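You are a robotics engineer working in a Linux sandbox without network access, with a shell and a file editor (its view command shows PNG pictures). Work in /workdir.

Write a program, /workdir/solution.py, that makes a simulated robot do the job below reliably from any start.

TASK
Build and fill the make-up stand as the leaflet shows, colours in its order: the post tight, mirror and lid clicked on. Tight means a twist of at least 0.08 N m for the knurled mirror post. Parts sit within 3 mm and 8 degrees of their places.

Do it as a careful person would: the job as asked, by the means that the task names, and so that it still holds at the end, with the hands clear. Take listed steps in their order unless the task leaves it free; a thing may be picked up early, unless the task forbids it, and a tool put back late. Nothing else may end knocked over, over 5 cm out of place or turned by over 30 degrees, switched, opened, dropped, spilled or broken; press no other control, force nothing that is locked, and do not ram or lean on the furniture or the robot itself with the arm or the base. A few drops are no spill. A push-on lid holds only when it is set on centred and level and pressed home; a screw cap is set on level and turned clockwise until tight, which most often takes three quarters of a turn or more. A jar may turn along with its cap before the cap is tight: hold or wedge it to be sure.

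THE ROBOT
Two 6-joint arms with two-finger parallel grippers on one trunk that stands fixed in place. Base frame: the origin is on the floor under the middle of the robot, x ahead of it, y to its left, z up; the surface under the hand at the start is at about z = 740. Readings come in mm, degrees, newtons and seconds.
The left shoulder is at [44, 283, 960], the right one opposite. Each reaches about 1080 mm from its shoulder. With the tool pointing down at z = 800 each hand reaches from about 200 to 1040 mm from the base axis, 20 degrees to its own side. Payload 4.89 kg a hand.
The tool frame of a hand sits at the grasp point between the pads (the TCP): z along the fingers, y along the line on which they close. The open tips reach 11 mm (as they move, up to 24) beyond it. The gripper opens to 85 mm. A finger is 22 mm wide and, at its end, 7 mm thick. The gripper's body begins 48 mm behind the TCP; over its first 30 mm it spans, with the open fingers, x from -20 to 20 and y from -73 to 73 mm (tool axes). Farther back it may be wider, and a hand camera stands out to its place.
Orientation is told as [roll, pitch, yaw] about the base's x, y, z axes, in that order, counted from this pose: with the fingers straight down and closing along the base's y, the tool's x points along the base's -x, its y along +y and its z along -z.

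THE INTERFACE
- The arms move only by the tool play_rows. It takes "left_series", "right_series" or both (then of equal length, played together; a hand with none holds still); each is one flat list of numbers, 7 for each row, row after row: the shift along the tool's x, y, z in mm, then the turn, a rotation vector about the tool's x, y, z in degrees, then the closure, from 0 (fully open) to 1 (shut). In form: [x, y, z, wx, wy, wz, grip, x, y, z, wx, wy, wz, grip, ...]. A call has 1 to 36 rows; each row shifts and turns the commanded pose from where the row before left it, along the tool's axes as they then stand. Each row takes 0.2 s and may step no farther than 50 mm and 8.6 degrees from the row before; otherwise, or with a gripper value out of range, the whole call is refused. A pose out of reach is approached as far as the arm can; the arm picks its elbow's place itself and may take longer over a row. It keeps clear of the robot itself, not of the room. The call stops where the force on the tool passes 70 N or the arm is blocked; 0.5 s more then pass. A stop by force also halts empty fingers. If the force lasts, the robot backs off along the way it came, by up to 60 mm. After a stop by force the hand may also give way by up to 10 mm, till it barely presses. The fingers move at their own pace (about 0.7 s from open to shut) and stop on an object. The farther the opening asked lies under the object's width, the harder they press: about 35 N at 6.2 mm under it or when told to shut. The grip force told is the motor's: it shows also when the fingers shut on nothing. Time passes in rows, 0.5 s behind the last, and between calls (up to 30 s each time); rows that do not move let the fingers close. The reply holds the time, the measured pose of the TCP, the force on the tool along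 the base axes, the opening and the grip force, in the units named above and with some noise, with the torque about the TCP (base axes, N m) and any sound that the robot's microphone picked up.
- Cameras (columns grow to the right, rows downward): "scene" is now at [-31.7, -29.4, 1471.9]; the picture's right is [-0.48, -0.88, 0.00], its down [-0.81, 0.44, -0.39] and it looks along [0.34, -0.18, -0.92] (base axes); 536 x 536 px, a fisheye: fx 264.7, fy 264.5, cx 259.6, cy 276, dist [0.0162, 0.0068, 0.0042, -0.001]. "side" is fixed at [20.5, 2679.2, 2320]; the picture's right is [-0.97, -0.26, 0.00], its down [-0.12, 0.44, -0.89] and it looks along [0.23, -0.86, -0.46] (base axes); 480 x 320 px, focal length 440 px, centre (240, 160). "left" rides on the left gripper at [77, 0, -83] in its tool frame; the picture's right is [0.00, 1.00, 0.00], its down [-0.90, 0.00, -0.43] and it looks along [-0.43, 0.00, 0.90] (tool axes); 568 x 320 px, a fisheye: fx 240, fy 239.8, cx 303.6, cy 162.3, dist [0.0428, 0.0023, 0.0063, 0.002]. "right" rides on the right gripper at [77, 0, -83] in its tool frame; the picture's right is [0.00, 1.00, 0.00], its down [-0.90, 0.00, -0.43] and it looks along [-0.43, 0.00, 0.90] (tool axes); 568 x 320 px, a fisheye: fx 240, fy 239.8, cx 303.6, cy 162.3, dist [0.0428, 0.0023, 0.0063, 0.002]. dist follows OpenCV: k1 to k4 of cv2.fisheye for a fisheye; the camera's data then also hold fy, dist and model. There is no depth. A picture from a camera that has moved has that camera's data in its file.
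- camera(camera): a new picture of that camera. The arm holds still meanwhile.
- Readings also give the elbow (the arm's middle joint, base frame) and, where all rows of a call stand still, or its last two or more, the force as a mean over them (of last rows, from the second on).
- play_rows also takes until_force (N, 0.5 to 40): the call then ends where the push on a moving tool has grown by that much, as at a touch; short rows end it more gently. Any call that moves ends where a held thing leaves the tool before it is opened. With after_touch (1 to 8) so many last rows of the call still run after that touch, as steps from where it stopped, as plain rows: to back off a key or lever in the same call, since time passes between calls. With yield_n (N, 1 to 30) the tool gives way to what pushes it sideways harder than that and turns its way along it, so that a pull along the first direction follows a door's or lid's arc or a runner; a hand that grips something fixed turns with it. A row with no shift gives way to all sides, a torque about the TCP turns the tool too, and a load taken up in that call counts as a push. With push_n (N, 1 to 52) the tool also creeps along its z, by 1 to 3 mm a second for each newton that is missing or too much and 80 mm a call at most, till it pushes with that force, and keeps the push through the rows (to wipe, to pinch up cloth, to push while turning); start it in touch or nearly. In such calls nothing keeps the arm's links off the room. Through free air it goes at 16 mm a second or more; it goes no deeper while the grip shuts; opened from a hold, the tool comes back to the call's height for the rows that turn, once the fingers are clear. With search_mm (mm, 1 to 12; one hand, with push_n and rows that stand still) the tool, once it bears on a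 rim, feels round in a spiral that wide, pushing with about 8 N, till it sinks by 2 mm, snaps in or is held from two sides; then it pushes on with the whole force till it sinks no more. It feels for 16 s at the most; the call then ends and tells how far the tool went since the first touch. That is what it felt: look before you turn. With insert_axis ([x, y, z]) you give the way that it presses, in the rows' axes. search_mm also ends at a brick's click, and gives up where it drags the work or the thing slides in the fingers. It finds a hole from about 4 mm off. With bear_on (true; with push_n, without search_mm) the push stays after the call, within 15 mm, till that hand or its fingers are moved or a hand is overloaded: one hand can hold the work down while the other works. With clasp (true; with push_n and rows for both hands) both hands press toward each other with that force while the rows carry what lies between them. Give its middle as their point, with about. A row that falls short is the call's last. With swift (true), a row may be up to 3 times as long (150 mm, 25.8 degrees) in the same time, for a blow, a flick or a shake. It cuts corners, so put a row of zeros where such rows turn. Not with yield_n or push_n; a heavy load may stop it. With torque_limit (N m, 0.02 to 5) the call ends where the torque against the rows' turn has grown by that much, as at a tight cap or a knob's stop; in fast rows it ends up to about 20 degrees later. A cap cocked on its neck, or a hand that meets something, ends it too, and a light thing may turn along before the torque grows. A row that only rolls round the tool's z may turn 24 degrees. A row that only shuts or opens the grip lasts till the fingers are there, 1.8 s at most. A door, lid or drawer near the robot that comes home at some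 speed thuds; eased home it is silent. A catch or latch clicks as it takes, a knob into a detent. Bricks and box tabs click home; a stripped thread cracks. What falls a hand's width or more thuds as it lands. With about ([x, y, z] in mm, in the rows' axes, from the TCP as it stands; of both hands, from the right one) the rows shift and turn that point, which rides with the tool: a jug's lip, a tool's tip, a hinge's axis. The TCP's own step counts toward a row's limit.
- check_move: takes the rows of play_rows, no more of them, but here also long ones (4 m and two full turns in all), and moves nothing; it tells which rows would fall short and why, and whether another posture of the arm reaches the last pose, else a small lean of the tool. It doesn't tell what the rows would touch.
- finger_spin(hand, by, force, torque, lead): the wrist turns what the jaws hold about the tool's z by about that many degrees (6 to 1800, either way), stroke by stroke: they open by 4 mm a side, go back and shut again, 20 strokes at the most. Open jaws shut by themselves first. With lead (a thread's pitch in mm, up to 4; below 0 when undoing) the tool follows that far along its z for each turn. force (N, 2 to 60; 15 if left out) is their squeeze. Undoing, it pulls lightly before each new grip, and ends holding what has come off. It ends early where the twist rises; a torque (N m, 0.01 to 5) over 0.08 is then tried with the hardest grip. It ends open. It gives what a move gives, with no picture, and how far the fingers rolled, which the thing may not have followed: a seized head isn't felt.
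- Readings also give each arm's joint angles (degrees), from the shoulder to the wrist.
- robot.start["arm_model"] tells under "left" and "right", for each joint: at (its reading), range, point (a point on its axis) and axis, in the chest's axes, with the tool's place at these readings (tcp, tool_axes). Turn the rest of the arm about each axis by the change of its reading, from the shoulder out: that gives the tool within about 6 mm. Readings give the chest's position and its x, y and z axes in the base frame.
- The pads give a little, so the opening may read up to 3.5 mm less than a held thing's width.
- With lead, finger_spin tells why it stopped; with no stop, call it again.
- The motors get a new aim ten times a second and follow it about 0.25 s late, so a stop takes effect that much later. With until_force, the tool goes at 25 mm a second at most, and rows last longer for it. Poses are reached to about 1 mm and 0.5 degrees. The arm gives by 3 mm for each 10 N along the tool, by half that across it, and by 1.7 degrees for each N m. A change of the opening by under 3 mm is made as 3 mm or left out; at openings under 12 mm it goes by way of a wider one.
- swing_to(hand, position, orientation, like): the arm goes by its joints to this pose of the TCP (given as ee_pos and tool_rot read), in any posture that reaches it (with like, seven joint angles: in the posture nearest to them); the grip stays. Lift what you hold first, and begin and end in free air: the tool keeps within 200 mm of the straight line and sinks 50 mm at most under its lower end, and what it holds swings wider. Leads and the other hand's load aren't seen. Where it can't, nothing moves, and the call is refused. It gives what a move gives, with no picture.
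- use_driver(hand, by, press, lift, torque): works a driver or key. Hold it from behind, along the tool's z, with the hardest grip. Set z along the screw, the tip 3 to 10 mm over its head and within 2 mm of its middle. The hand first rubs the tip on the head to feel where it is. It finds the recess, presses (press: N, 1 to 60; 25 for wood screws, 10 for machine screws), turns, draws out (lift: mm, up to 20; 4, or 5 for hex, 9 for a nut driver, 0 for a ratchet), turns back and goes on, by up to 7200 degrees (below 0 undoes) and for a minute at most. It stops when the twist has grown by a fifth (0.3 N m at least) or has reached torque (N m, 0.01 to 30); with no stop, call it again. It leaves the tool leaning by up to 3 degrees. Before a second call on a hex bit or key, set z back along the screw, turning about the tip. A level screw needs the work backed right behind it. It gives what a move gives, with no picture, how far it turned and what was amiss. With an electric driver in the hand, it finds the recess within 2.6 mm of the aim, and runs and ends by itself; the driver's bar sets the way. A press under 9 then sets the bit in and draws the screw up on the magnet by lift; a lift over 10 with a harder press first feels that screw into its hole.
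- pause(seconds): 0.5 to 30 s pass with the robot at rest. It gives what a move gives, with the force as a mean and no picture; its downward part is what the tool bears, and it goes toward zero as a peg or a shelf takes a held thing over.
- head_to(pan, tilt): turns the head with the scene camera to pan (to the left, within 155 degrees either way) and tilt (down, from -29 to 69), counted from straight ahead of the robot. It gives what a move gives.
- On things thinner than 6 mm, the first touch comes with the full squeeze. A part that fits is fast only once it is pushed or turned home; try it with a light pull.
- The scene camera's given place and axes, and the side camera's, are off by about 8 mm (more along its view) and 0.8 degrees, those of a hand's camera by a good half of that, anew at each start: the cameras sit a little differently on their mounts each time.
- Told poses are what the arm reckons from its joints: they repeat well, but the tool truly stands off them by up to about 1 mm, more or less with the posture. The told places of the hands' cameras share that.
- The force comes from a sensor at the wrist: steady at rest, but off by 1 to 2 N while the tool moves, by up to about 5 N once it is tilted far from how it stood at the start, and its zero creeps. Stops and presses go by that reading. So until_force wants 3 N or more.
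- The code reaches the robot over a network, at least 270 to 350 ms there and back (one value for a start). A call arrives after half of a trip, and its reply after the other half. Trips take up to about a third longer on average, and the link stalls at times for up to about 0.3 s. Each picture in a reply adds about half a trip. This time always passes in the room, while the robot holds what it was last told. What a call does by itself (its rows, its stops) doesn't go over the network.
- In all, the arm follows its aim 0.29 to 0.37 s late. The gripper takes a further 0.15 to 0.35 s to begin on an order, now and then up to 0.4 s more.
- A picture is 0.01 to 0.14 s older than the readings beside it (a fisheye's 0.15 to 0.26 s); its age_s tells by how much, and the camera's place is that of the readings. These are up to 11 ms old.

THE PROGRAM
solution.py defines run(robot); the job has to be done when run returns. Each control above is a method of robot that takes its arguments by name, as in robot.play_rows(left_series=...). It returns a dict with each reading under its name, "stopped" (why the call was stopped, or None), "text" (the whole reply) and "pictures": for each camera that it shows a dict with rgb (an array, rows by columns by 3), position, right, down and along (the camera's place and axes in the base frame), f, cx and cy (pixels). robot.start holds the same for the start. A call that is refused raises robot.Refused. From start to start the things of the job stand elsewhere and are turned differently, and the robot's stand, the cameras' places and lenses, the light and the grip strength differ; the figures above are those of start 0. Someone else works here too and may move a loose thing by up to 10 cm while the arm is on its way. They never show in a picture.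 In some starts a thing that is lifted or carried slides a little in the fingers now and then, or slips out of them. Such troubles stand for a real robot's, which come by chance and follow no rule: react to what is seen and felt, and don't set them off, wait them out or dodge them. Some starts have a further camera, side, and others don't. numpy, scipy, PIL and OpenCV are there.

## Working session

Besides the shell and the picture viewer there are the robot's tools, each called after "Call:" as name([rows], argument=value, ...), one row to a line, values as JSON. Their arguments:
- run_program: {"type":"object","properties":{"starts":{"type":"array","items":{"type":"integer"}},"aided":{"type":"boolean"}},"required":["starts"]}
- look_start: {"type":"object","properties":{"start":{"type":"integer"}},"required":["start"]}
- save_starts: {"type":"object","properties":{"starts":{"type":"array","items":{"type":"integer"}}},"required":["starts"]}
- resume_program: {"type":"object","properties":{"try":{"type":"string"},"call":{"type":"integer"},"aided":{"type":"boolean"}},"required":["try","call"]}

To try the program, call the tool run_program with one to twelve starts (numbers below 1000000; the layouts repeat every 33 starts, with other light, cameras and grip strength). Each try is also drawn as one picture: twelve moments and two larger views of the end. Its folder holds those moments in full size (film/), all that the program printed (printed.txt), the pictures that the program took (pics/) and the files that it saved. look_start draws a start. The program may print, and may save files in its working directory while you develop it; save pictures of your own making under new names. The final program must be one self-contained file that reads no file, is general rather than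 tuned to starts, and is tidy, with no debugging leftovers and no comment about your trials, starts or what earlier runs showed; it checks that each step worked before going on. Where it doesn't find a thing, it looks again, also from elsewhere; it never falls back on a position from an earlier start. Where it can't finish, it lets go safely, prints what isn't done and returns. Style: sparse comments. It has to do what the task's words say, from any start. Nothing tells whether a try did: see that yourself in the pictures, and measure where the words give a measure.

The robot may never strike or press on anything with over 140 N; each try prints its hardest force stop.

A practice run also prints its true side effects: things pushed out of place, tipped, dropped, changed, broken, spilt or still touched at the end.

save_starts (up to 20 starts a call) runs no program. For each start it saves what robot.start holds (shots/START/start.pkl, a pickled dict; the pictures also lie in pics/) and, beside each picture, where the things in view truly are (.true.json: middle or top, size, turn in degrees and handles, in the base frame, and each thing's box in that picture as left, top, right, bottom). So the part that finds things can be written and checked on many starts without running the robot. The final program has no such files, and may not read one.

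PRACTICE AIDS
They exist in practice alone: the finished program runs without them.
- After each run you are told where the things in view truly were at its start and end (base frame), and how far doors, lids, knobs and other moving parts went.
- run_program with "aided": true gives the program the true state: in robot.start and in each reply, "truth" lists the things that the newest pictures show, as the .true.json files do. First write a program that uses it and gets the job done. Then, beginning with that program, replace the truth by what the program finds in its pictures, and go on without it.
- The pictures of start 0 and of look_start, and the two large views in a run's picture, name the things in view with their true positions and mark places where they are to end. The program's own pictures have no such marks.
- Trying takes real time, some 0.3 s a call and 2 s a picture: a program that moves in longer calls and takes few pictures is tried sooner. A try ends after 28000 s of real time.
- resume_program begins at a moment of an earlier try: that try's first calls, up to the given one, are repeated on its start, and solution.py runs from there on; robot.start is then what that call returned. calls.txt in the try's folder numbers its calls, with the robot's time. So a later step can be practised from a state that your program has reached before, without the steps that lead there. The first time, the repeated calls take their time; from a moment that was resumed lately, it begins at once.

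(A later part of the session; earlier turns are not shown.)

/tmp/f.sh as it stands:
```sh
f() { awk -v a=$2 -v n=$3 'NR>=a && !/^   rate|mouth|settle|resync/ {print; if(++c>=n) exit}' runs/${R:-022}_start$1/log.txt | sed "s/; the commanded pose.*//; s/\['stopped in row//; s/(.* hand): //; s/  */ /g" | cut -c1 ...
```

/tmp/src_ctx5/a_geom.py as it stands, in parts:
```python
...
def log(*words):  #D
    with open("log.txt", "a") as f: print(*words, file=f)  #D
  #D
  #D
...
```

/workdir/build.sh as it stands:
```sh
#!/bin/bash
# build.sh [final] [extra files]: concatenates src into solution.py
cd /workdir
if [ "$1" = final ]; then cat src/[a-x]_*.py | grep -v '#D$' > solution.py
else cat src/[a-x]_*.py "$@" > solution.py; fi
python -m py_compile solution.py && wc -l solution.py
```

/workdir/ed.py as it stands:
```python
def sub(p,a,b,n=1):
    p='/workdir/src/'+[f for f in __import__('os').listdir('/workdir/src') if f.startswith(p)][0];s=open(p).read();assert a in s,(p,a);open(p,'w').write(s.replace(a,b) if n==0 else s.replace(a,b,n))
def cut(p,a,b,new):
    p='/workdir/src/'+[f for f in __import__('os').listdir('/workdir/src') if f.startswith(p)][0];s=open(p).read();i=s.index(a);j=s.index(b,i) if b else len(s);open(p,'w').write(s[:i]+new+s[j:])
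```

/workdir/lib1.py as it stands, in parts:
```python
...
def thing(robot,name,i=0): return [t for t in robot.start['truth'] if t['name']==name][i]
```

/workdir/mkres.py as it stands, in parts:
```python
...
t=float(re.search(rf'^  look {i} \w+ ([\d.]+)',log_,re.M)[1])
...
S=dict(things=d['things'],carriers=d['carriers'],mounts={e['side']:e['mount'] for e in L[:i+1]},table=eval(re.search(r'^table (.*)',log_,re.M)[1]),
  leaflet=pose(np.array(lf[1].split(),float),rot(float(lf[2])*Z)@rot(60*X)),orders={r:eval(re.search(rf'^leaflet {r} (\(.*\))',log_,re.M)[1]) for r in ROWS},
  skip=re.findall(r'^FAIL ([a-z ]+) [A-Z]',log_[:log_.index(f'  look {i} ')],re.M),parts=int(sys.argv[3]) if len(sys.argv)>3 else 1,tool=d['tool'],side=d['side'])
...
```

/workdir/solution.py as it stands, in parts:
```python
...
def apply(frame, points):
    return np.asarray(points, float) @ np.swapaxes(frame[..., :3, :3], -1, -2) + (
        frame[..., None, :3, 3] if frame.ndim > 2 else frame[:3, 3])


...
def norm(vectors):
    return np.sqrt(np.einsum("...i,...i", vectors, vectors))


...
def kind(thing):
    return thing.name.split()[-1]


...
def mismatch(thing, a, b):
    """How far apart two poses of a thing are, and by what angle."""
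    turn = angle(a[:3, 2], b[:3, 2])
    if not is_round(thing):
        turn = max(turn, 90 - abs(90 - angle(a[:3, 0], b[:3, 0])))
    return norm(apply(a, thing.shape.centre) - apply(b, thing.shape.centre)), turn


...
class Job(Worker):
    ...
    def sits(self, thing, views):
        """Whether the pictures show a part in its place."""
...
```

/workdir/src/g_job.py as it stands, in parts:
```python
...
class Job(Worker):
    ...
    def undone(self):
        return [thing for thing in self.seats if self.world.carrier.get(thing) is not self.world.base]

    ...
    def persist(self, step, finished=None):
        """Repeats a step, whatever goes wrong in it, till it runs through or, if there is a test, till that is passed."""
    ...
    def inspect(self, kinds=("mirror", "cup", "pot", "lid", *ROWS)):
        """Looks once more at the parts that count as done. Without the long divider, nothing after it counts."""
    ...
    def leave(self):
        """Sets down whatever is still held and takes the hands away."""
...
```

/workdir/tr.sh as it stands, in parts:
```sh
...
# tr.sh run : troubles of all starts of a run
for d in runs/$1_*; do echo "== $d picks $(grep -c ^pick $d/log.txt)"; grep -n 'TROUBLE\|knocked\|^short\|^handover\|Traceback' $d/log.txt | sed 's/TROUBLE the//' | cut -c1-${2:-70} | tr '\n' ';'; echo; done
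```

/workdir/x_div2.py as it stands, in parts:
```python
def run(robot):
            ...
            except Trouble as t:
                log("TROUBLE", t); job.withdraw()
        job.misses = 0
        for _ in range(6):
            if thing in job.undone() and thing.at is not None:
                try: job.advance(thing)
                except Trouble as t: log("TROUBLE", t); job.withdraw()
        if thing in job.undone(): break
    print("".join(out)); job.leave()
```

Call:
run_program(starts=[2087,2053,2030,2100,2108,2031], aided=true)

```text
start 2087: the program ran to its end; ended at 1015 s after 298 calls; force stops 0; side effects: none; picture: runs/037_start2087/film.png
truly, at the start (base frame, mm): bamboo stand base middle [852.0, 97.0, 755.0], turned 37.0 degrees; long divider middle [890.0, 405.0, 763.0], turned -94.0 degrees; short divider middle [847.0, 447.0, 763.0], turned -94.0 degrees; short divider middle [802.0, 450.0, 763.0], turned -94.0 degrees; short divider middle [759.0, 453.0, 763.0], turned -94.0 degrees; black brush cup middle [661.0, 311.0, 783.0], turned 63.0 degrees; teal cotton pot middle [894.0, -247.0, 768.0], turned 8.0 degrees; red lipstick middle [658.0, -118.0, 776.0], turned 68.0 degrees; red nail polish middle [911.0, -368.0, 776.0], turned -89.0 degrees; orange lipstick middle [656.0, 146.0, 776.0], turned 47.0 degrees; orange nail polish middle [796.0, -125.0, 776.0], turned 173.0 degrees; pink lipstick middle [727.0, -316.0, 776.0], turned -107.0 degrees; pink nail polish middle [962.0, -80.0, 776.0], turned 94.0 degrees; purple lipstick middle [730.0, -270.0, 776.0], turned -115.0 degrees; purple nail polish middle [606.0, -46.0, 776.0], turned -122.0 degrees; knurled mirror post middle [1046.0, 343.0, 751.0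], turned 73.0 degrees
truly, at the end (base frame, mm): bamboo stand base middle [864.0, 105.0, 755.0], turned 40.0 degrees; long divider middle [870.0, 89.0, 766.0], turned -150.0 degrees; short divider middle [740.0, 218.0, 755.0], turned -180.0 degrees; short divider middle [801.0, 450.0, 763.0], turned -94.0 degrees; short divider middle [758.0, 453.0, 763.0], turned -94.0 degrees; black brush cup middle [661.0, 311.0, 783.0], turned 63.0 degrees; teal cotton pot middle [894.0, -247.0, 768.0], turned 8.0 degrees; red lipstick middle [658.0, -118.0, 776.0], turned 68.0 degrees; red nail polish middle [911.0, -368.0, 776.0], turned -89.0 degrees; orange lipstick middle [656.0, 146.0, 776.0], turned 47.0 degrees; orange nail polish middle [796.0, -125.0, 776.0], turned 173.0 degrees; pink lipstick middle [727.0, -316.0, 776.0], turned -107.0 degrees; pink nail polish middle [962.0, -80.0, 776.0], turned 94.0 degrees; purple lipstick middle [730.0, -270.0, 776.0], turned -115.0 degrees; purple nail polish middle [606.0, -46.0, 776.0], turned -122.0 degrees; knurled mirror post middle [1046.0, 343.0, 751.0], turned 73.0 degrees
----

start 2053: the program ran to its end; ended at 2722 s after 755 calls; force stops 0; side effects: none; picture: runs/037_start2053/film.png
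truly, at the start (base frame, mm): bamboo stand base middle [939.0, -90.0, 755.0], turned -104.0 degrees; long divider middle [936.0, 247.0, 763.0], turned -72.0 degrees; short divider middle [881.0, 271.0, 763.0], turned -72.0 degrees; short divider middle [838.0, 257.0, 763.0], turned -72.0 degrees; short divider middle [798.0, 243.0, 763.0], turned -72.0 degrees; black brush cup middle [774.0, -24.0, 783.0], turned -135.0 degrees; teal cotton pot middle [706.0, -332.0, 768.0], turned -102.0 degrees; red lipstick middle [823.0, -501.0, 776.0], turned 146.0 degrees; red nail polish middle [929.0, -306.0, 776.0], turned -95.0 degrees; orange lipstick middle [801.0, -228.0, 776.0], turned -109.0 degrees; orange nail polish middle [709.0, -179.0, 776.0], turned 59.0 degrees; pink lipstick middle [665.0, -262.0, 776.0], turned -45.0 degrees; pink nail polish middle [766.0, -149.0, 776.0], turned 117.0 degrees; purple lipstick middle [725.0, -542.0, 776.0], turned 27.0 degrees; purple nail polish middle [674.0, -504.0, 776.0], turned -35.0 degrees; knurled mirror post middle [604.0, -180.0, 751.0], turned -147.0 degrees
truly, at the end (base frame, mm): bamboo stand base middle [811.0, -51.0, 755.0], turned -55.0 degrees; long divider middle [786.0, -68.0, 769.0], turned -55.0 degrees; short divider middle [787.0, -67.0, 769.0], turned 35.0 degrees; short divider middle [766.0, -38.0, 769.0], turned 35.0 degrees; short divider middle [807.0, -97.0, 769.0], turned 34.0 degrees; black brush cup middle [660.0, -81.0, 783.0], turned -135.0 degrees; teal cotton pot middle [706.0, -332.0, 768.0], turned -102.0 degrees; red lipstick middle [823.0, -501.0, 776.0], turned 146.0 degrees; red nail polish middle [929.0, -306.0, 776.0], turned -95.0 degrees; orange lipstick middle [801.0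, -228.0, 776.0], turned -109.0 degrees; orange nail polish middle [709.0, -179.0, 776.0], turned 59.0 degrees; pink lipstick middle [665.0, -262.0, 776.0], turned -45.0 degrees; pink nail polish middle [766.0, -149.0, 776.0], turned 117.0 degrees; purple lipstick middle [725.0, -542.0, 776.0], turned 27.0 degrees; purple nail polish middle [674.0, -504.0, 776.0], turned -35.0 degrees; knurled mirror post middle [604.0, -180.0, 751.0], turned -147.0 degrees
+++++-+--++-

start 2030: the program ran to its end; ended at 2390 s after 585 calls; force stops 0; side effects: none; picture: runs/037_start2030/film.png
truly, at the start (base frame, mm): bamboo stand base middle [859.0, 135.0, 755.0], turned -91.0 degrees; long divider middle [955.0, 385.0, 763.0], turned -90.0 degrees; short divider middle [910.0, 425.0, 763.0], turned -90.0 degrees; short divider middle [865.0, 425.0, 763.0], turned -90.0 degrees; short divider middle [822.0, 425.0, 763.0], turned -90.0 degrees; black brush cup middle [668.0, 205.0, 783.0], turned 116.0 degrees; teal cotton pot middle [984.0, 48.0, 768.0], turned 13.0 degrees; red lipstick middle [712.0, -350.0, 776.0], turned 30.0 degrees; red nail polish middle [737.0, 177.0, 776.0], turned -33.0 degrees; orange lipstick middle [705.0, 10.0, 776.0], turned -99.0 degrees; orange nail polish middle [1039.0, -138.0, 776.0], turned 147.0 degrees; pink lipstick middle [976.0, -287.0, 776.0], turned -70.0 degrees; pink nail polish middle [915.0, -79.0, 776.0], turned -75.0 degrees; purple lipstick middle [710.0, -173.0, 776.0], turned 106.0 degrees; purple nail polish middle [785.0, -158.0, 776.0], turned -84.0 degrees; knurled mirror post middle [865.0, 563.0, 751.0], turned 153.0 degrees
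truly, at the end (base frame, mm): bamboo stand base middle [867.0, 143.0, 755.0], turned -92.0 degrees; long divider middle [837.0, 143.0, 769.0], turned -92.0 degrees; short divider middle [837.0, 144.0, 769.0], turned 178.0 degrees; short divider middle [839.0, 180.0, 769.0], turned 178.0 degrees; short divider middle [837.0, 108.0, 773.0], turned 178.0 degrees; black brush cup middle [668.0, 205.0, 783.0], turned 116.0 degrees; teal cotton pot middle [984.0, 48.0, 768.0], turned 13.0 degrees; red lipstick middle [712.0, -350.0, 776.0], turned 30.0 degrees; red nail polish middle [737.0, 177.0, 776.0], turned -33.0 degrees; orange lipstick middle [705.0, 10.0, 776.0], turned -99.0 degrees; orange nail polish middle [1039.0, -138.0, 776.0], turned 147.0 degrees; pink lipstick middle [976.0, -287.0, 776.0], turned -70.0 degrees; pink nail polish middle [915.0, -79.0, 776.0], turned -75.0 degrees; purple lipstick middle [710.0, -173.0, 776.0], turned 106.0 degrees; purple nail polish middle [785.0, -158.0, 776.0], turned -84.0 degrees; knurled mirror post middle [865.0, 563.0, 751.0], turned 153.0 degrees
-+-++++-+-+-

start 2100: the program ran to its end; ended at 1977 s after 488 calls; force stops 0; side effects: none; picture: runs/037_start2100/film.png
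truly, at the start (base frame, mm): bamboo stand base middle [770.0, -175.0, 755.0], turned -175.0 degrees; long divider middle [872.0, 232.0, 763.0], turned -88.0 degrees; short divider middle [826.0, 270.0, 763.0], turned -88.0 degrees; short divider middle [781.0, 268.0, 763.0], turned -88.0 degrees; short divider middle [738.0, 267.0, 763.0], turned -88.0 degrees; black brush cup middle [624.0, 174.0, 783.0], turned 118.0 degrees; teal cotton pot middle [813.0, -504.0, 768.0], turned -32.0 degrees; red lipstick middle [716.0, -337.0, 776.0], turned -118.0 degrees; red nail polish middle [1005.0, -248.0, 776.0], turned -69.0 degrees; orange lipstick middle [701.0, -382.0, 776.0], turned -168.0 degrees; orange nail polish middle [966.0, -307.0, 776.0], turned -98.0 degrees; pink lipstick middle [650.0, -505.0, 776.0], turned -49.0 degrees; pink nail polish middle [622.0, -321.0, 776.0], turned -174.0 degrees; purple lipstick middle [853.0, -384.0, 776.0], turned 77.0 degrees; purple nail polish middle [977.0, -527.0, 776.0], turned 148.0 degrees; knurled mirror post middle [851.0, 3.0, 751.0], turned 145.0 degrees
truly, at the end (base frame, mm): bamboo stand base middle [771.0, -142.0, 755.0], turned -168.0 degrees; long divider middle [765.0, -113.0, 769.0], turned 12.0 degrees; short divider middle [765.0, -113.0, 769.0], turned -78.0 degrees; short divider middle [800.0, -106.0, 769.0], turned -78.0 degrees; short divider middle [730.0, -121.0, 769.0], turned -79.0 degrees; black brush cup middle [624.0, 174.0, 783.0], turned 118.0 degrees; teal cotton pot middle [813.0, -504.0, 768.0], turned -32.0 degrees; red lipstick middle [716.0, -337.0, 776.0], turned -118.0 degrees; red nail polish middle [1005.0, -248.0, 776.0], turned -69.0 degrees; orange lipstick middle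 [701.0, -382.0, 776.0], turned -168.0 degrees; orange nail polish middle [966.0, -307.0, 776.0], turned -98.0 degrees; pink lipstick middle [650.0, -505.0, 776.0], turned -49.0 degrees; pink nail polish middle [622.0, -321.0, 776.0], turned -174.0 degrees; purple lipstick middle [853.0, -384.0, 776.0], turned 77.0 degrees; purple nail polish middle [977.0, -527.0, 776.0], turned 148.0 degrees; knurled mirror post middle [851.0, 3.0, 751.0], turned 145.0 degrees
++++++++++++

start 2108: the program ran to its end; ended at 1307 s after 341 calls; force stops 0; side effects: none; picture: runs/037_start2108/film.png
truly, at the start (base frame, mm): bamboo stand base middle [879.0, 106.0, 755.0], turned 163.0 degrees; long divider middle [885.0, 369.0, 763.0], turned -100.0 degrees; short divider middle [848.0, 416.0, 763.0], turned -100.0 degrees; short divider middle [803.0, 424.0, 763.0], turned -100.0 degrees; short divider middle [761.0, 431.0, 763.0], turned -100.0 degrees; black brush cup middle [642.0, 335.0, 783.0], turned -163.0 degrees; teal cotton pot middle [685.0, -56.0, 768.0], turned -16.0 degrees; red lipstick middle [732.0, -297.0, 776.0], turned 152.0 degrees; red nail polish middle [692.0, -201.0, 776.0], turned 60.0 degrees; orange lipstick middle [757.0, -204.0, 776.0], turned 115.0 degrees; orange nail polish middle [953.0, -256.0, 776.0], turned 13.0 degrees; pink lipstick middle [786.0, -66.0, 776.0], turned -111.0 degrees; pink nail polish middle [621.0, -275.0, 776.0], turned -130.0 degrees; purple lipstick middle [890.0, -133.0, 776.0], turned -71.0 degrees; purple nail polish middle [665.0, 94.0, 776.0], turned -42.0 degrees; knurled mirror post middle [668.0, 445.0, 751.0], turned 177.0 degrees
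truly, at the end (base frame, mm): bamboo stand base middle [833.0, 106.0, 755.0], turned -169.0 degrees; long divider middle [827.0, 135.0, 769.0], turned -169.0 degrees; short divider middle [679.0, 238.0, 755.0], turned -180.0 degrees; short divider middle [803.0, 424.0, 763.0], turned -100.0 degrees; short divider middle [761.0, 431.0, 763.0], turned -100.0 degrees; black brush cup middle [642.0, 335.0, 783.0], turned -163.0 degrees; teal cotton pot middle [685.0, -56.0, 768.0], turned -16.0 degrees; red lipstick middle [732.0, -297.0, 776.0], turned 152.0 degrees; red nail polish middle [692.0, -201.0, 776.0], turned 60.0 degrees; orange lipstick middle [757.0, -204.0, 776.0], turned 115.0 degrees; orange nail polish middle [953.0, -256.0, 776.0], turned 13.0 degrees; pink lipstick middle [786.0, -66.0, 776.0], turned -111.0 degrees; pink nail polish middle [621.0, -275.0, 776.0], turned -130.0 degrees; purple lipstick middle [890.0, -133.0, 776.0], turned -71.0 degrees; purple nail polish middle [665.0, 94.0, 776.0], turned -42.0 degrees; knurled mirror post middle [668.0, 445.0, 751.0], turned 177.0 degrees
++++

start 2031: the program ran to its end; ended at 2330 s after 585 calls; force stops 0; side effects: none; picture: runs/037_start2031/film.png
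truly, at the start (base frame, mm): bamboo stand base middle [834.0, 75.0, 755.0], turned 83.0 degrees; long divider middle [949.0, 366.0, 763.0], turned -99.0 degrees; short divider middle [911.0, 413.0, 763.0], turned -99.0 degrees; short divider middle [866.0, 420.0, 763.0], turned -99.0 degrees; short divider middle [824.0, 426.0, 763.0], turned -99.0 degrees; black brush cup middle [715.0, 348.0, 783.0], turned 110.0 degrees; teal cotton pot middle [627.0, 5.0, 768.0], turned -86.0 degrees; red lipstick middle [755.0, -300.0, 776.0], turned 72.0 degrees; red nail polish middle [797.0, -145.0, 776.0], turned -137.0 degrees; orange lipstick middle [872.0, -179.0, 776.0], turned 100.0 degrees; orange nail polish middle [649.0, -358.0, 776.0], turned -8.0 degrees; pink lipstick middle [757.0, -349.0, 776.0], turned -76.0 degrees; pink nail polish middle [698.0, 229.0, 776.0], turned 132.0 degrees; purple lipstick middle [897.0, -289.0, 776.0], turned 15.0 degrees; purple nail polish middle [669.0, -78.0, 776.0], turned 179.0 degrees; knurled mirror post middle [621.0, 215.0, 751.0], turned 142.0 degrees
truly, at the end (base frame, mm): bamboo stand base middle [823.0, 77.0, 755.0], turned 79.0 degrees; long divider middle [852.0, 71.0, 769.0], turned -101.0 degrees; short divider middle [852.0, 71.0, 769.0], turned 169.0 degrees; short divider middle [845.0, 36.0, 769.0], turned 169.0 degrees; short divider middle [663.0, 101.0, 755.0], turned -180.0 degrees; black brush cup middle [715.0, 348.0, 783.0], turned 110.0 degrees; teal cotton pot middle [627.0, 5.0, 768.0], turned -86.0 degrees; red lipstick middle [755.0, -300.0, 776.0], turned 72.0 degrees; red nail polish middle [797.0, -145.0, 776.0], turned -137.0 degrees; orange lipstick middle [872.0, -179.0, 776.0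], turned 100.0 degrees; orange nail polish middle [649.0, -358.0, 776.0], turned -8.0 degrees; pink lipstick middle [757.0, -349.0, 776.0], turned -76.0 degrees; pink nail polish middle [698.0, 229.0, 776.0], turned 132.0 degrees; purple lipstick middle [897.0, -289.0, 776.0], turned 15.0 degrees; purple nail polish middle [669.0, -78.0, 776.0], turned 179.0 degrees; knurled mirror post middle [621.0, 215.0, 751.0], turned 142.0 degrees
+++++++++---
```

```bash
cd /workdir; for s in 2087 2108 2031 2030 2053; do echo == $s; grep "TRIAL\|TROUBLE\|wiped" runs/037_start$s/log.txt | sed 's/  */ /g; s/short divider//g' | cut -c1-110 | awk '/wiped/ {printf "%s ", $2 $3 $4 " " $5 " " $6 " " $7 " |"; next} {print}' | cut -c1-200; done
```

```text
== 2087
(7,7)[-0.13 0.87 -0.64] [-0.18 | (-5,-5)[0.47 0.06 0.35] [-0.38 | (7,7)[0.64 0.49 6.5 ] | (7,7)[0.82 0.73 6.5 ] | TRIAL first  the first  does not bear on the frame [ 2.75 0.09 -0.22] 0 0 18.0
(7,7)[-0.05 -0.13 -0.3 ] | (-5,-5)[-0.47 0.31 0.34] [-0.19 | TRIAL first  the first  does not go in [-2.11 0.12 0.22] 0.7 -0.1 18.0
(7,7)[-0.31 0.59 3.9 ] | (7,7)[-0.37 0.51 3.7 ] | TRIAL first  the first  does not bear on the frame [ 2.28 -0.66 -0. ] 0 0 18.0
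(7,7)[-0.15 0.71 5.6 ] | (7,7)[0.07 0.67 5.7 ] | TRIAL first  the first  does not bear on the frame [ 2.79 0.56 -0.21] 2.7 0.2 18.0
(7,7)[-0.27 -0.16 0.61] [-0.44 | (-5,-5)[-0.09 0.42 4.74] [-1.35 | TROUBLE the first  does not go in
(7,7)[-0.58 0.07 -0.2 ] | (-5,-5)[0.18 0.42 4.94] [-1.48 | TROUBLE the first  does not go in
(7,7)[-0.98 0.66 1.3 ] | (-5,-5)[-0.64 0.07 1.23] [-0.2 | TROUBLE the first  does not go in
TROUBLE the base is not where it was
(7,7)[-0.78 -0.01 -0.8 ] | TROUBLE the first  does not bear on the frame
(7,7)[ 0.05 0.31 -0.3 | TROUBLE the first  does not bear on the frame
== 2108
(7,7)[ 0.42 0.15 -0.2 | (-5,-5)[ 0.6 0.13 -0.05] | (7,7)[ 0.97 -0.01 0.5 | (-5,-5)[ 0.56 -0.61 0.34] | TRIAL first  ok [-2.49 -0.27 0.09] 0 0 -18.0
(7,7)[-0.17 -0.89 8.1 ] | (7,7)[ 0.57 -0.28 -0.12] | (-5,-5)[ 0.89 -0.45 -0.22] | TRIAL first  ok [-2.35 0.03 -0.14] 1.2 -1.4 -18.0
(7,7)[ 0.56 -0.28 -0.42] | (-5,-5)[ 0.69 -0.16 -0.66] | TRIAL first  ok [ 2.14 -0.63 -0.19] 0 0 -18.0
(7,7)[ 0.81 -0.99 7.98] | (7,7)[ 0.3 -0.13 0.09] | (-5,-5)[ 0.69 -0.69 -0.3 | TRIAL first  ok [-2.67 -0.58 -0.28] 2.3 -2.0 -18.0
(7,7)[ 0.67 -0.01 -0.52] | (-5,-5)[ 0.5 -0.64 2.24] | TROUBLE the first  does not go in
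(7,7)[ 0.79 0.11 -0.3 | (-5,-5)[0.74 0.06 2.04] [-0.6 | TROUBLE the first  does not go in
(7,7)[ 0.68 -0.12 -1. | (-5,-5)[ 0.74 -0.21 2.24] | TROUBLE the first  does not go in
(7,7)[ 0.43 -0.02 -0.8 | (-5,-5)[0.83 0.54 2.04] [0.16 | TROUBLE the first  does not go in
(7,7)[ 1.07 0.41 -0.4 | (-5,-5)[ 0.45 -0.05 2.14] | TROUBLE the first  does not go in
(7,7)[ 0.4 -0.06 -0.8 | (-5,-5)[ 0.51 -0.55 1.94] | TROUBLE the first  does not go in
== 2031
(7,7)[0.71 0.65 0.2 ] | (-5,-5)[ 0.61 -0.38 0.05] | (7,7)[1.15 0.19 6.2 ] | (7,7)[-0.17 0.32 -0.4 ] | (-5,-5)[-0.34 0.3 0.64] [ | TRIAL first  ok [ 2.75 0.44 -0.19] 0 0 18.0
(7,7)[-0.22 0.24 0.4 ] | (-5,-5)[-0.1 0.46 -0.08] [1.03 | TRIAL first  ok [-2.45 0.03 0.04] 0.8 0.4 18.0
(7,7)[ 0.27 -0.16 6.49] | (7,7)[-0.42 0.55 0.39] [0.79 | (-5,-5)[-0.14 0.09 0.24] [0.13 | TRIAL first  ok [-2.71 0.04 0.07] 0 0 18.0
(7,7)[1.13 0.17 5.48] [ | (7,7)[-0.36 0.19 0.3 ] | (-5,-5)[-0.15 0.43 -0.32] [1.11 | TRIAL first  ok [ 2.4 -0.04 0.16] 1.2 -0.9 18.0
(7,7)[0.08 0.45 0.22] [ | (-5,-5)[ 0.05 0.24 -0.26] | (7,7)[ 1. -0.1 6.3] | (7,7)[ 0.3 -0.08 0.3 | (-5,-5)[ 0.27 -0.08 0.54] | TRIAL second  ok [2.73 0.23 0.17] 0 0 18.0
(7,7)[-0.15 0.13 -0.5 ] | (-5,-5)[ 0.17 0.18 -0.29] | TRIAL second  ok [-2.17 0.27 -0.16] 2.9 -1.8 19.0
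(7,7)[ 0.76 0.3 -0.33] | (-5,-5)[ 0.54 0.29 -0.36] | TRIAL second  ok [ 2. -0.42 -0.1 ] 0 0 18.0
(7,7)[ 0.23 0.49 -0.37] | (-5,-5)[ 0.48 -0.07 -0.54] | TRIAL second  ok [-1.84 -0.05 0.23] 1.0 2.5 18.0
(7,7)[-0.14 -0.25 -0.37] [0.09 | (-5,-5)[0.05 0.18 0.24] [ | (7,7)[ 0.3 0.36 -0. | (-5,-5)[ 0.76 -0.18 0.24] | TRIAL third  ok [2.28 0.36 0.23] 0 0 -18.0
(7,7)[0.9 0.08 5.9 ] | (7,7)[0.83 0.58 0.1 ] | (-5,-5)[ 0.1 -0.02 2.34] | TRIAL third  the third  does not go in [-2.16 0.49 -0.22] 0.1 -0.0 -18.0
(7,7)[ 1.01 -0.06 5.5 | (7,7)[ 0.01 -0.1 -0. | (-5,-5)[ 0.48 -0.05 2.24] | TRIAL third  the third  does not go in [-2.51 0.15 -0.27] 0 0 -18.0
(7,7)[ 0.62 0.28 -0.47] | (-5,-5)[-0.03 -0.16 1.16] [-0.37 | TRIAL third  the third  does not go in [-2.07 -0.31 0.03] 0.9 1.7 -19.0
(7,7)[ 0.07 0.33 -0.13] | (-5,-5)[0.9 0.22 2.34] [0.01 | TROUBLE the third  does not go in
(7,7)[ 0.78 0.27 -0. | (-5,-5)[ 0.57 -0. 2.34] | TROUBLE the third  does not go in
(7,7)[ 0.59 0.66 -0.7 | (-5,-5)[ 0.33 -0.15 2.44] | TROUBLE the third  does not go in
(7,7)[ 0.36 0.32 -0.1 | (-5,-5)[0.67 0.02 2.24] [ | TROUBLE the third  does not go in
(7,7)[0.26 0.39 0.2 ] | (-5,-5)[ 0.39 -0.36 2.34] | TROUBLE the third  does not go in
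(7,7)[0.78 0.06 0.3 ] | (-5,-5)[ 0.47 -0.14 2.34] | TROUBLE the third  does not go in
== 2030
(7,7)[ 0.33 -0.32 -0. | (-5,-5)[0.61 0.24 0.35] [ | (7,7)[0.78 0.58 5.6 ] | (7,7)[0.68 0.38 0.5 ] | (-5,-5)[0.09 0.02 2.64] [ | TRIAL first  the first  does not go in [-2.37 -0.09 -0.17] 0 0 -19.0
(7,7)[ 0.33 0.71 -0.01] | (-5,-5)[0.09 0.06 0.03] [-0.08 | TRIAL first  ok [2.75 0.62 0.25] 2.5 -2.1 -18.0
(7,7)[ 0.47 0.5 -0.53] | (-5,-5)[0.07 0.14 2.44] [-0.17 | TRIAL first  the first  does not go in [-1.86 -0.53 -0.23] 0 0 -19.0
(7,7)[0.33 0.36 0.03] [ | (-5,-5)[ 0.79 0.71 -0.52] | TRIAL first  ok [-2.43 0.21 -0.09] 0.4 2.2 -19.0
(7,7)[0.71 0.19 0.33] [ | (-5,-5)[0.25 0.01 2.54] [ | TROUBLE the first  does not go in
(7,7)[ 0.04 0.89 -0.4 | (-5,-5)[-0.13 0.21 2.74] [-0.1 | TROUBLE the first  does not go in
(7,7)[ 0.01 0.79 -0.6 | (-5,-5)[0.51 0.33 2.44] [0.18 | TROUBLE the first  does not go in
(7,7)[ 0.26 0.93 -0.4 | (-5,-5)[0.23 0.04 2.54] [-0.61 | TROUBLE the first  does not go in
(7,7)[-0.07 0.55 0. ] | (-5,-5)[ 0.15 0.26 -0.16] | (7,7)[0.79 0.4 6. ] | (7,7)[ 0.11 -0.13 -0.2 | (-5,-5)[ 0.38 0.49 -0.16] | TRIAL second  ok [-1.88 0.53 0.26] 0 0 -19.0
(7,7)[0.19 0.65 0.34] [-0.39 | (-5,-5)[-0.47 0.61 -0.21] [ | TRIAL second  ok [-2.08 -0.08 -0.28] 1.0 3.0 -19.0
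(7,7)[-0.09 0.98 1.29] [-0.09 | (-5,-5)[0.02 0.89 0.04] [-0.7 | TRIAL second  ok [ 2.27 -0.25 0.27] 0 0 -19.0
(7,7)[0.48 0.45 5.22] [ | (7,7)[-0.42 0.71 -0.4 ] | (-5,-5)[0.38 0.45 2.2 ] | TRIAL second  the second  does not go in [-2.69 0.03 0.09] 0.2 1.1 -19.0
(7,7)[-0.06 0.58 -0.53] [0.68 | (-5,-5)[ 0.16 0.37 -0.06] | (7,7)[0.72 0.52 5.9 ] | (7,7)[0.71 0.72 0.7 ] | (-5,-5)[ 0.3 -0.01 0.14] | TRIAL third  ok [-2.65 0.29 0.18] 0 0 -18.0
(7,7)[1.25 0.51 7.15] [ | (7,7)[0.74 0.87 0.03] [-0.74 | (-5,-5)[-0.5 0.21 2.05] [ | TRIAL third  the third  does not go in [ 1.83 0.2 -0.03] 1.8 1.7 -18.0
(7,7)[0.22 0.91 0.09] [ | (-5,-5)[0.44 0.21 0.64] [ | TRIAL third  ok [ 2.14 -0.66 0.22] 0 0 -18.0
(7,7)[1.61 0.8 5.74] [ | (7,7)[ 0.25 1.04 -0.01] | (-5,-5)[0.28 0.42 2.14] [ | TRIAL third  the third  does not go in [-2.05 0.34 0.09] 1.5 -2.5 -18.0
(7,7)[ 0.12 0.45 -0.06] | (-5,-5)[-0.61 0.11 1.14] [ | TROUBLE the third  does not go in
(7,7)[-0.02 0.68 0.3 ] | (-5,-5)[0.01 0.29 1.14] [ | TROUBLE the third  does not go in
(7,7)[0.44 0.92 0.1 ] | (-5,-5)[0.23 0.53 0.04] [-1.07 | 
== 2053
TROUBLE the fingers met something on their way to the base
(7,7)[ 0.37 0.12 -0.8 | (-5,-5)[0.07 0.25 0.45] [ | (7,7)[-0.39 0.15 0.29] [ | (-5,-5)[-0.33 0.39 0.34] [-0.29 | TRIAL first  ok [-2.76 -0.09 0.12] 0 0 -18.0
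(7,7)[-0.33 0.29 -0.01] [0.38 | (-5,-5)[ 0.38 0.31 -0.05] | TRIAL first  ok [-2.25 0.69 0. ] 2.9 -2.3 -18.0
(7,7)[-1.26 -0.5 6.57] [-0.04 | (7,7)[0.38 0.26 0.07] [-0.17 | (-5,-5)[ 0.06 0.02 -0.06] | TRIAL first  ok [ 2.64 -0.14 -0.11] 0 0 -18.0
(7,7)[-0.17 -0.14 -0.19] [-0.17 | (-5,-5)[-0.26 0.22 0.31] [-0.17 | TRIAL first  ok [-2.51 0.25 -0.22] 1.7 0.6 -18.0
(7,7)[-0.65 -0.17 6.25] [ | (7,7)[-0.31 0.04 -0.15] [ | (-5,-5)[-0.51 -0. -0.36] [ | (7,7)[-0.59 -0.09 -0.24] [-0.02 | (-5,-5)[-0.28 0.5 0.44] [ | TRIAL second  ok [-1.86 -0.27 -0.01] 0 0 18.0
(7,7)[-1.11 -0.83 6.26] [-0.7 | (7,7)[-1.6 -0.43 6.33] [-0.63 | TRIAL second  the second  does not bear on the frame [ 2.33 -0.28 -0.12] 2.4 -2.8 17.0
(7,7)[-0.33 0.02 0.75] [-0.36 | (-5,-5)[-1.01 0.05 -0.47] [ | TRIAL second  ok [-2.26 0.49 0.25] 0 0 18.0
(7,7)[-1.29 0.19 0.28] [-0.09 | (-5,-5)[-0.56 0.12 -0.34] [-0.24 | TRIAL second  the second  does not go in [ 2.08 -0.59 0.14] 0.3 2.4 18.0
(7,7)[-0.19 0.35 0.64] [-0.59 | (-5,-5)[-0.25 0.23 -0.07] [-0.16 | TROUBLE the second  does not go in
(7,7)[-0.56 0.08 0.5 ] | (-5,-5)[-0.51 0.22 0.23] [-1.01 | TROUBLE the second  does not go in
(7,7)[-0.31 -0.19 -0.1 ] | (-5,-5)[-0.57 0.03 0.13] [-0.63 | (7,7)[ 0.39 -0.45 0.37] | (-5,-5)[0.22 0.15 0.44] [ | (7,7)[-1.01 -0.43 6.6 ] | (7,7)[-0.64 0.28 -0.4 ] | (-5,-5)[-1.28 0.35 5.14] [-2.66 |
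(7,7)[-0.35 0.27 0.13] [-1.29 | (-5,-5)[-0.1 0.16 -0.74] [-0.86 | TRIAL third  ok [-2.5 0.33 0.18] 2.9 2.2 -18.0
(7,7)[-0.29 -0.04 0.51] [-0.92 | (-5,-5)[-0.42 0.54 0.24] [-0.78 | TRIAL third  ok [-2.71 0.69 0.2 ] 0 0 -18.0
(7,7)[ 0.35 -0.41 7.7 | (7,7)[-0.31 -0.5 7.4 ] | TRIAL third  the third  does not bear on the frame [ 2.17 0.49 -0.11] 2.1 0.1 -18.0
(7,7)[-0.02 0.13 4.4 ] | (7,7)[-0.57 -0.12 4.3 ] | TROUBLE the third  does not bear on the frame
(7,7)[ 0.06 -0.09 3.4 | TROUBLE the third  does not bear on the frame
(7,7)[-0.14 0.24 2.5 ] | (-5,-5)[ 0.11 -0.18 -0.66] | (7,7)[-1.05 0.16 0.78] [-0.73 | (-5,-5)[-1.05 0.54 -0.06] [-0.54 | 
```

```bash
cd /workdir; cat mkres.py x_res.py | cut -c1-200; . /tmp/f.sh; R=037; grep -n "TROUBLE\|TRIAL" runs/037_start2087/log.txt | cut -c1-100; tail -5 runs/037_start2087/calls.txt | cut -c1-150
```

```text
"""mkres.py run look : state for x_res.py; prints the call number"""
from dev import *
import re,os
run,i=sys.argv[1],int(sys.argv[2]);L=looks(run);d=L[i];log_=open(f'runs/{run}/log.txt').read()
t=float(re.search(rf'^  look {i} \w+ ([\d.]+)',log_,re.M)[1])
call=min((abs(float(l.split()[1])-t),int(l.split()[0])) for l in open(f'runs/{run}/calls.txt') if l[0].isdigit())[1]
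lf=re.search(r'^leaflet [\d.]+ \[(.*)\] (-?\d+)',log_,re.M)
S=dict(things=d['things'],carriers=d['carriers'],mounts={e['side']:e['mount'] for e in L[:i+1]},table=eval(re.search(r'^table (.*)',log_,re.M)[1]),
  leaflet=pose(np.array(lf[1].split(),float),rot(float(lf[2])*Z)@rot(60*X)),orders={r:eval(re.search(rf'^leaflet {r} (\(.*\))',log_,re.M)[1]) for r in ROWS},
  skip=re.findall(r'^FAIL ([a-z ]+) [A-Z]',log_[:log_.index(f'  look {i} ')],re.M),parts=int(sys.argv[3]) if len(sys.argv)>3 else 1,tool=d['tool'],side=d['side'])
os.makedirs('res',exist_ok=True);pickle.dump(S,open(f'res/{run}_{i}.pkl','wb'));print(run,'call',call,'t',t,'held',d['held'] and d['held'][0],S['skip'])


def run(robot):
    import glob, pickle
    job = Job(robot); world = job.world
    states = [pickle.load(open(f, "rb")) for f in glob.glob("/workdir/res/*.pkl")]
    S = min(states, key=lambda s: norm(s["tool"][:3, 3] - robot.start[s["side"] + "_ee_pos"]))
    for n, a in S["things"].items(): world.things[n].at = a
    world.carrier = {world.things[a]: world.things[b] for a, b in S["carriers"].items()}
    world.table = Table.__new__(Table); world.table.__dict__.update(S["table"])
    world.fixtures = [Thing("leaflet", LEAFLET, S["leaflet"]), Thing("carton", CARTON, standing(world.table.front + Table.DEPTH + 5, 0))]
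    for arm in job.arms: arm.mount[:] = S["mounts"][arm.side]
    job.lay_out(S["orders"]); job.arranged = True
    for t in list(job.seats):
        if t.name in S["skip"] or "long divider" in S["skip"] and "short" in t.name or (t.name, True) in (("lid", "pot" in S["skip"]),): del job.seats[t]
        elif t.at is None: t.last_seen = S["tool"][:3, 3] * (1, 1, 0) + 760 * Z
    try:
        for part in job.undone()[:S["parts"]]:
            job.persist(lambda: job.advance(job.undone()[0]), lambda: part not in job.undone())
            print("done", part.name)
    except Trouble as t:
        print("FAIL", t)
112:TRIAL first short divider the first short divider does not bear on the frame [ 2.75  0.09 -0.22]
125:TRIAL first short divider the first short divider does not go in [-2.11  0.12  0.22] 0.7 -0.1 18
136:TRIAL first short divider the first short divider does not bear on the frame [ 2.28 -0.66 -0.  ]
147:TRIAL first short divider the first short divider does not bear on the frame [ 2.79  0.56 -0.21]
160:TROUBLE the first short divider does not go in
177:TROUBLE the first short divider does not go in
194:TROUBLE the first short divider does not go in
218:TROUBLE the base is not where it was
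236:TROUBLE the first short divider does not bear on the frame
254:TROUBLE the first short divider does not bear on the frame
294 999.9 s camera
295 1004.3 s play_rows
296 1005.5 s play_rows
297 1005.8 s camera
298 1014.7 s play_rows
```

```bash
cd /workdir; sed -n 40,262p src/g_job.py | grep -v "#D" | cut -c1-170
```

```text
        seats["pot"] = Seat(standing(108, RING_Y, 0, PLATE), base, 6)
        seats["lid"] = Seat(standing(0, 0, 0, 50), things["pot"], 5, 1.5)
        for row, y in ROWS.items():
            for hue, x in zip(orders[row], COLUMNS):
                seats[f"{hue} {row}"] = Seat(standing(x, y, 0, PLATE), base, 30)
        self.seats = {things[name]: seat for name, seat in seats.items()}

    @staticmethod
    def steepest(thing):
        return 5 if kind(thing) == "post" else 35

    def fittings(self):
        """For each part and grasp, the tool poses on the base that put it in among the parts before it."""
        base, fittings = self.world.base, {}
        stand = [Thing(base.name, base.shape, standing(0, 0))]
        for thing, seat in self.seats.items():
            at, fittings[thing] = stand[0 if seat.anchor is base else -1].at @ seat.offset, []
            for grasp in grasps_of(thing):
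                if angle(grasp.tool[:3, 2], -Z) < self.steepest(thing) and grasp.cost < 1.2:
                    tools = at @ turns_of(thing) @ grasp.tool
                    points, radii = hand_points(round(grasp.width + LEAVE_GAP))
                    clear = clearance(apply(tools, points), radii, stand) > 1.5
                    fittings[thing].append((grasp, inv(stand[0].at) @ tools[clear]))
            stand.append(Thing(thing.name, thing.shape, at))
        return fittings

    def fitters(self, thing):
        """The arms that can reach a part's place."""
        tools = self.world.base.at @ np.concatenate([tools for _, tools in self.fittings[thing]])
        return [arm for arm in self.arms if effort(arm, tools).min() < np.inf]

    def make_room(self, carrier, needs):
        for _ in range(6):
            site, blockers = best_site(self.world, self.arms, carrier, needs)
            if np.allclose(site, carrier.at):
                return
            way = [Thing(carrier.name, carrier.shape, at) for at in between(carrier.at, site, 30, 10)]
            for blocker in blockers:
                if not self.restage(blocker, self.arms, keep_out=way):
                    raise Trouble(f"the {blocker.name} can't be moved out of the way")
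            self.slide(carrier, site)

    def arrange(self):
        """Slides the rack and the base, where that is needed, to where the arms can work on them."""
        world, arms, parts = self.world, self.arms, self.undone()
        if self.holder():
            self.put_down(self.holder())
        for part in parts:
            if part.at is None:
                self.recover(part)
        racked = [thing for thing in parts if world.carrier.get(thing) is world.rack]
        if racked:
            before = world.rack.at
            self.make_room(world.rack, [(inv(world.rack.at) @ thing.at @ np.concatenate(
                [turns_of(thing) @ grasp.tool for grasp, _ in self.fittings[thing]]), dict.fromkeys(arms, 0)) for thing in racked])
            if self.rack_home is None and not np.allclose(before, world.rack.at):
                self.rack_home = before
        needs = []
        for thing in parts:
            ways = {arm: [tools for grasp, tools in self.fittings[thing]
                          if hold_costs(arm, thing, thing.at, grasp).min() < np.inf] for arm in arms}
            if thing in racked and any(ways.values()):
                taker = max(arms, key=lambda arm: len(ways[arm]))
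                needs.append((np.concatenate(ways[taker]), {taker: 0, taker.other: np.inf}))
            else:
                needs.append((np.concatenate([tools for _, tools in self.fittings[thing]]),
                              {arm: 0 if ways[arm] else 3 for arm in arms}))
        self.make_room(world.base, needs)

    def lay_downs(self, arm, thing, keep_out):
        """Poses in the open at which an arm can let go of a thing: upright, any way up, and just over the table."""
        users, rests = self.fitters(thing) or self.arms, RESTS[kind(thing)]
        for tilts, rise in ((0,), 0), (rests, 0), (rests, 5):
            yield from (shifted(at, rise * Z) for at in stagings(self.world, thing, tilts, users, keep_out, arm))

    def put_down(self, arm, keep_out=()):
        """Frees a hand by setting what it holds on the table, and sees how that has come to rest."""
        thing = arm.held
        for at in self.lay_downs(arm, thing, keep_out):
            with contextlib.suppress(NoWay):
                self.place(arm, Seat(at))
            if not arm.held:
                return self.find(thing, [at])
        raise Trouble(f"there is no place to put the {thing.name} down")

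    def takings(self, thing):
        return sorted((way for arm in self.arms for way in holds(arm, thing, thing.at)), key=lambda way: way.cost)

    def restage(self, thing, users, goal=None, keep_out=()):
        """Moves a thing to where, and turns it to how, one of the users can take it on to the goal; tells if it could."""
        def onward(at):
            return goal is None or plan(users, thing, at, goal, self.steepest(thing))

        def carry(at):
            way = plan(self.arms, thing, thing.at, at)
            if way:
                self.pick(thing, way)
                self.place(way.arm, Seat(at))
            return way

        takings = self.takings(thing)
        if not takings:
            return False
        upright = list(itertools.islice(filter(onward, stagings(self.world, thing, (0,), users, keep_out)), 4))
        if any(map(carry, upright)):
            return True
        if upright and is_round(thing) and kind(thing) != "lid":
            for at in stagings(self.world, thing, (max(RESTS[kind(thing)][:2]),), users, keep_out):
                if plan(self.arms, thing, at, upright[0]) and carry(at):
                    return True
        for at, giver in itertools.product([goal][:goal is not None] + upright[:1], self.arms):
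            handover = plan_handover(giver, thing, at, self.steepest(thing))
            if handover:
                self.hand_over(thing, *handover)
                if at is not goal:
                    self.place(giver.other, Seat(at))
                return True
        for way in takings[:6]:
            if any(hold_costs(way.arm, thing, at, way.grasp, STEEPEST).min() < np.inf
                   for at in self.lay_downs(way.arm, thing, keep_out)):
                self.pick(thing, way)
                self.put_down(way.arm, keep_out)
                return True
        return False

    def crowd(self, thing, at, distance):
        """The parts that could be taken away from round a pose of a thing and from over it, the nearest first."""
        points, undone = apply(shifted(at, np.outer((0, 25, 50), Z)), thing.shape.skin(12)[0]), self.undone()
        gaps = {other: other.distance(points).min() for other in self.seats if other is not thing and other.at is not None
                and (other in undone or kind(other) in ("cup", "polish", "lipstick"))}
        return [other for other in sorted(gaps, key=gaps.get) if gaps[other] < distance]

    def clear_around(self, thing):
        """Moves other parts away till the hand has room to take a part and to put it in its place."""
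        goal, earlier = self.seats[thing].at, list(self.seats)[:list(self.seats).index(thing)]
        keep_out = [Thing("spot", Shape(rod("table", 90, (0, 1))), standing(*at[:2, 3])) for at in (thing.at, goal)]
        if self.takings(thing):
            others = [other for other in self.crowd(thing, goal, 90) if other not in earlier]
            if any(self.restage(other, self.arms, keep_out=keep_out) for other in others):
                return
        else:
            crowd = self.crowd(thing, thing.at, 90)[:4]
            for count in range(1, len(crowd) + 1):
                with self.world.without(crowd[:count]):
                    helps = self.takings(thing)
                if helps and all(self.restage(other, self.arms, keep_out=keep_out) for other in crowd[:count]) and (
                        self.restage(thing, self.arms, keep_out=keep_out)):
                    return
        way = thing not in self.world.carrier and plan_drag(self.world, self.arms, thing)
        if way:
            self.drag(thing, *way)
        self.find(thing)
        raise Trouble(f"the {thing.name} can't be taken")

    def undone(self):
        return [thing for thing in self.seats if self.world.carrier.get(thing) is not self.world.base]

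    def in_place(self, thing):
        goal = self.seats[thing].at
        return norm((thing.centre - apply(goal, thing.shape.centre)) * (1, 1, 0.7)) < 2.6 and mismatch(thing, thing.at, goal)[1] < 6

    def sits(self, thing, views):
        """Whether the pictures show a part in its place."""
        world, start, ideas = self.world, thing.at, []
        for rise in (0, 8, 16) if kind(thing) == "divider" else (0,):
            thing.at = shifted(start, rise * Z)
            ideas.append((world.refine(thing, views, SETTLED, (4, 3, 2)) - rise / 200, thing.at))
        edges, thing.at = max(ideas, key=lambda idea: idea[0])
        world.check_ends(thing, views)
        return edges + world.colour_score(thing, views) / 2 > 0.1 and self.in_place(thing)

    def approve(self, thing, views=()):
        """Counts a part as done if it is seen in its place, from all round if need be."""
        world, at = self.world, thing.at
        world.carrier[thing] = world.base
        if not (views and self.sits(thing, views)):
            thing.at = at
            views = self.look_round(thing.centre, 880) or views
            if not (views and world.refine(world.base, views) > FOUND and self.sits(thing, views)):
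                self.find(thing, [thing.at])
                if not self.in_place(thing):
                    return
                world.carrier[thing] = world.base
        if kind(thing) in ("divider", "post", "mirror"):
            thing.at = aligned(thing, self.seats[thing].at, thing.at)

    def recover(self, thing):
        """Finds a part that has fallen. One that has dropped neatly into its place may stay there."""
        seat = self.seats[thing]
        self.find(thing, [at for at in (thing.taken_from, seat.at) if at is not None])
        if thing is self.undone()[0] and not seat.catch and self.in_place(thing):
            self.approve(thing)

    def advance(self, thing):
        """Takes one step towards having a part in its place."""
        world, seat, arm, divider = self.world, self.seats[thing], self.holder(), kind(thing) == "divider"
        if arm and (arm.held is not thing or self.misses >= (1 if divider else 2)):
            self.misses = 0
            self.put_down(arm)
            return self.inspect(["divider"]) if divider else None  # one that jams may lift the others
        for part in self.undone():
            if part.at is None:
                return self.recover(part)
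        if not arm:
            if any(self.restage(other, self.arms) for other in self.crowd(thing, seat.at, 2)):
                return
            way = plan(self.arms, thing, thing.at, seat.at, self.steepest(thing))
            if not way:
                return self.prepare(thing)
            self.pick(thing, way)
            arm = way.arm
        try:
            self.place(arm, seat, self.steepest(thing))
        except NoWay:
            return self.put_down(arm) if arm.held else None
        view = arm.look()
        self.track(view, world.base)
        self.approve(thing, [] if divider else [view])

    def prepare(self, thing):
        """Does something about a part that no arm can take straight to its place."""
```

```bash
cd /workdir; export OMP_NUM_THREADS=1; rm -f res/*.pkl; for s in 2087 2030 2108 2031; do i=$(grep "^  look" runs/037_start$s/log.txt | tail -1 | awk '{print $2}'); python mkres.py 037_start$s $i 4 2>&1 | tail -1; done; tail -12 runs/037_start2030/log.txt | cut -c1-150
python - <<'E'
s=open('/workdir/x_res.py').read()
s=s.replace('''        for part in job.undone()[:S["parts"]]:''','''        job.persist(lambda: job.inspect(["divider"]))
        print("undone", [t.name for t in job.undone()][:4])
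        for part in list(job.seats)[:4]:''')
open('/workdir/x_res2.py','w').write(s+"    job.leave()\n")
E
./build.sh x_res2.py
```

```text
037_start2087 call 296 t 1005.5 held None []
037_start2030 call 583 t 2381.9 held None []
037_start2108 call 339 t 1297.1 held None []
037_start2031 call 583 t 2318.9 held None []
  lowered [-0.1  -7.49 -0.4 ]
  lowered [ 0.  0. -0.] [-3.6  0.3 14.9]
  wiped (-5, -5) [0.23 0.53 0.04] [-1.07 -1.03  0.1 ] [-0.03 -0.11 -0.  ]
   left 2358.9 [853.5 106.9 793.6] [ 1.4 -0.1  0.3] 4.1 []
  lowered [ 1.87  0.45 -1.5 ]
  look 78 left 2364.2 [853.4 107.  838.8]
  track base 0.65 [-1.34  0.15  0.  ]
  look 79 left 2369.9 [829.3  93.9 880.4]
  look 80 left 2375.8 [823.6 112.6 880.4]
  look 81 left 2381.9 [840.2 121.1 880.4]
  notch [0.59 0.56]
  seated third short divider 0.59 0.5 [ 0.6  -0.17  3.38] 3.6
2294 solution.py
```

```bash
cd /workdir; cat > seatstat.py <<'E'
import re,glob,sys,numpy as np,collections
D=collections.defaultdict(list)
for run in sys.argv[1:]:
  for f in sorted(glob.glob(f'runs/{run}_*/log.txt')):
    for l in open(f):
        m=re.match(r'  seated ([a-z ]+) (\S+) (\S+) \[(.*)\] (\S+)',l)
        if m:
            k=m[1].split()[-1] if 'long' not in m[1] else 'long'
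            D[k].append((*map(float,m[4].split()),float(m[5]),f[5:-8]))
for k,v in D.items():
    a=np.array([x[:4] for x in v]);xy=np.hypot(a[:,0],a[:,1])
    print(k,len(a),'xy',np.percentile(xy,[50,95,99,100]).round(1),'z',np.percentile(a[:,2],[0,1,5,50,95,99,100]).round(1),'ang',np.percentile(a[:,3],[50,95,99,100]).round(1))
    print('    ',[(x[2],x[3],x[4]) for x in v if abs(x[2])>2.0][:8])
E
python seatstat.py 021 028 036 037 | cut -c1-300
```

```text
long 46 xy [0.4 0.8 2.9 4.6] z [-1.5 -1.4 -1.  -0.5  0.   0.1  0.2] ang [0.6 0.9 1.1 1.2]
     []
divider 120 xy [0.4 0.8 2.8 4.8] z [-1.1 -1.1 -0.9 -0.4  0.  11.8 14.1] ang [0.5 0.8 1.9 3.6]
     [(3.38, 3.6, '037_start2030'), (13.82, 1.9, '037_start2053'), (14.13, 1.7, '037_start2053')]
post 33 xy [ 0.2  4.1 10.3 11. ] z [-1.  -0.9 -0.7 -0.1  0.1  0.1  0.1] ang [0.6 1.1 1.5 1.5]
     []
mirror 64 xy [0.6 1.3 1.5 1.6] z [-2.2 -2.2 -1.4 -0.3  1.4  1.6  1.7] ang [0.7 1.8 2.1 2.2]
     [(-2.25, 1.3, '028_start167'), (-2.12, 0.7, '036_start2051')]
cup 66 xy [0.6 1.  1.3 1.6] z [-1.4 -1.3 -1.1 -0.6 -0.   0.1  0.3] ang [  0.4   1.6 179.1 179.4]
     []
pot 64 xy [0.6 1.3 1.8 2.3] z [-0.8 -0.7 -0.6 -0.2  0.5  0.8  0.9] ang [0.6 1.9 2.3 2.4]
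     []
lid 64 xy [0.4 0.8 1.  1.2] z [-0.9 -0.9 -0.8 -0.2  0.5  0.8  0.8] ang [0.9 2.3 3.1 3.2]
     []
polish 257 xy [0.7 1.5 2.3 2.5] z [-0.4 -0.4 -0.2  0.2  0.7  0.9  1. ] ang [0.3 0.6 0.8 1. ]
     []
lipstick 257 xy [0.7 1.4 1.9 2.7] z [-1.  -0.9 -0.6 -0.   0.6  0.8  0.9] ang [0.6 1.4 2.  2.1]
     []
```

```bash
cd /workdir; python - <<'E'
from ed import *
cut('g_','        goal = self.seats[thing].at\n        return norm((thing.centre','\n    def sits(','''        goal = self.seats[thing].at
        offset = thing.centre - apply(goal, thing.shape.centre)
        jammed = kind(thing) == "divider" and offset[2] > 1.5
        return not jammed and norm(offset * (1, 1, 0.7)) < 2.6 and mismatch(thing, thing.at, goal)[1] < 6
''')
E
./build.sh x_res2.py; grep -n "def in_place" -A7 solution.py
```

```text
2296 solution.py
2118:    def in_place(self, thing):
2119-        goal = self.seats[thing].at
2120-        offset = thing.centre - apply(goal, thing.shape.centre)
2121-        jammed = kind(thing) == "divider" and offset[2] > 1.5
2122-        return not jammed and norm(offset * (1, 1, 0.7)) < 2.6 and mismatch(thing, thing.at, goal)[1] < 6
2123-
2124-    def sits(self, thing, views):
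2125-        """Whether the pictures show a part in its place."""
```

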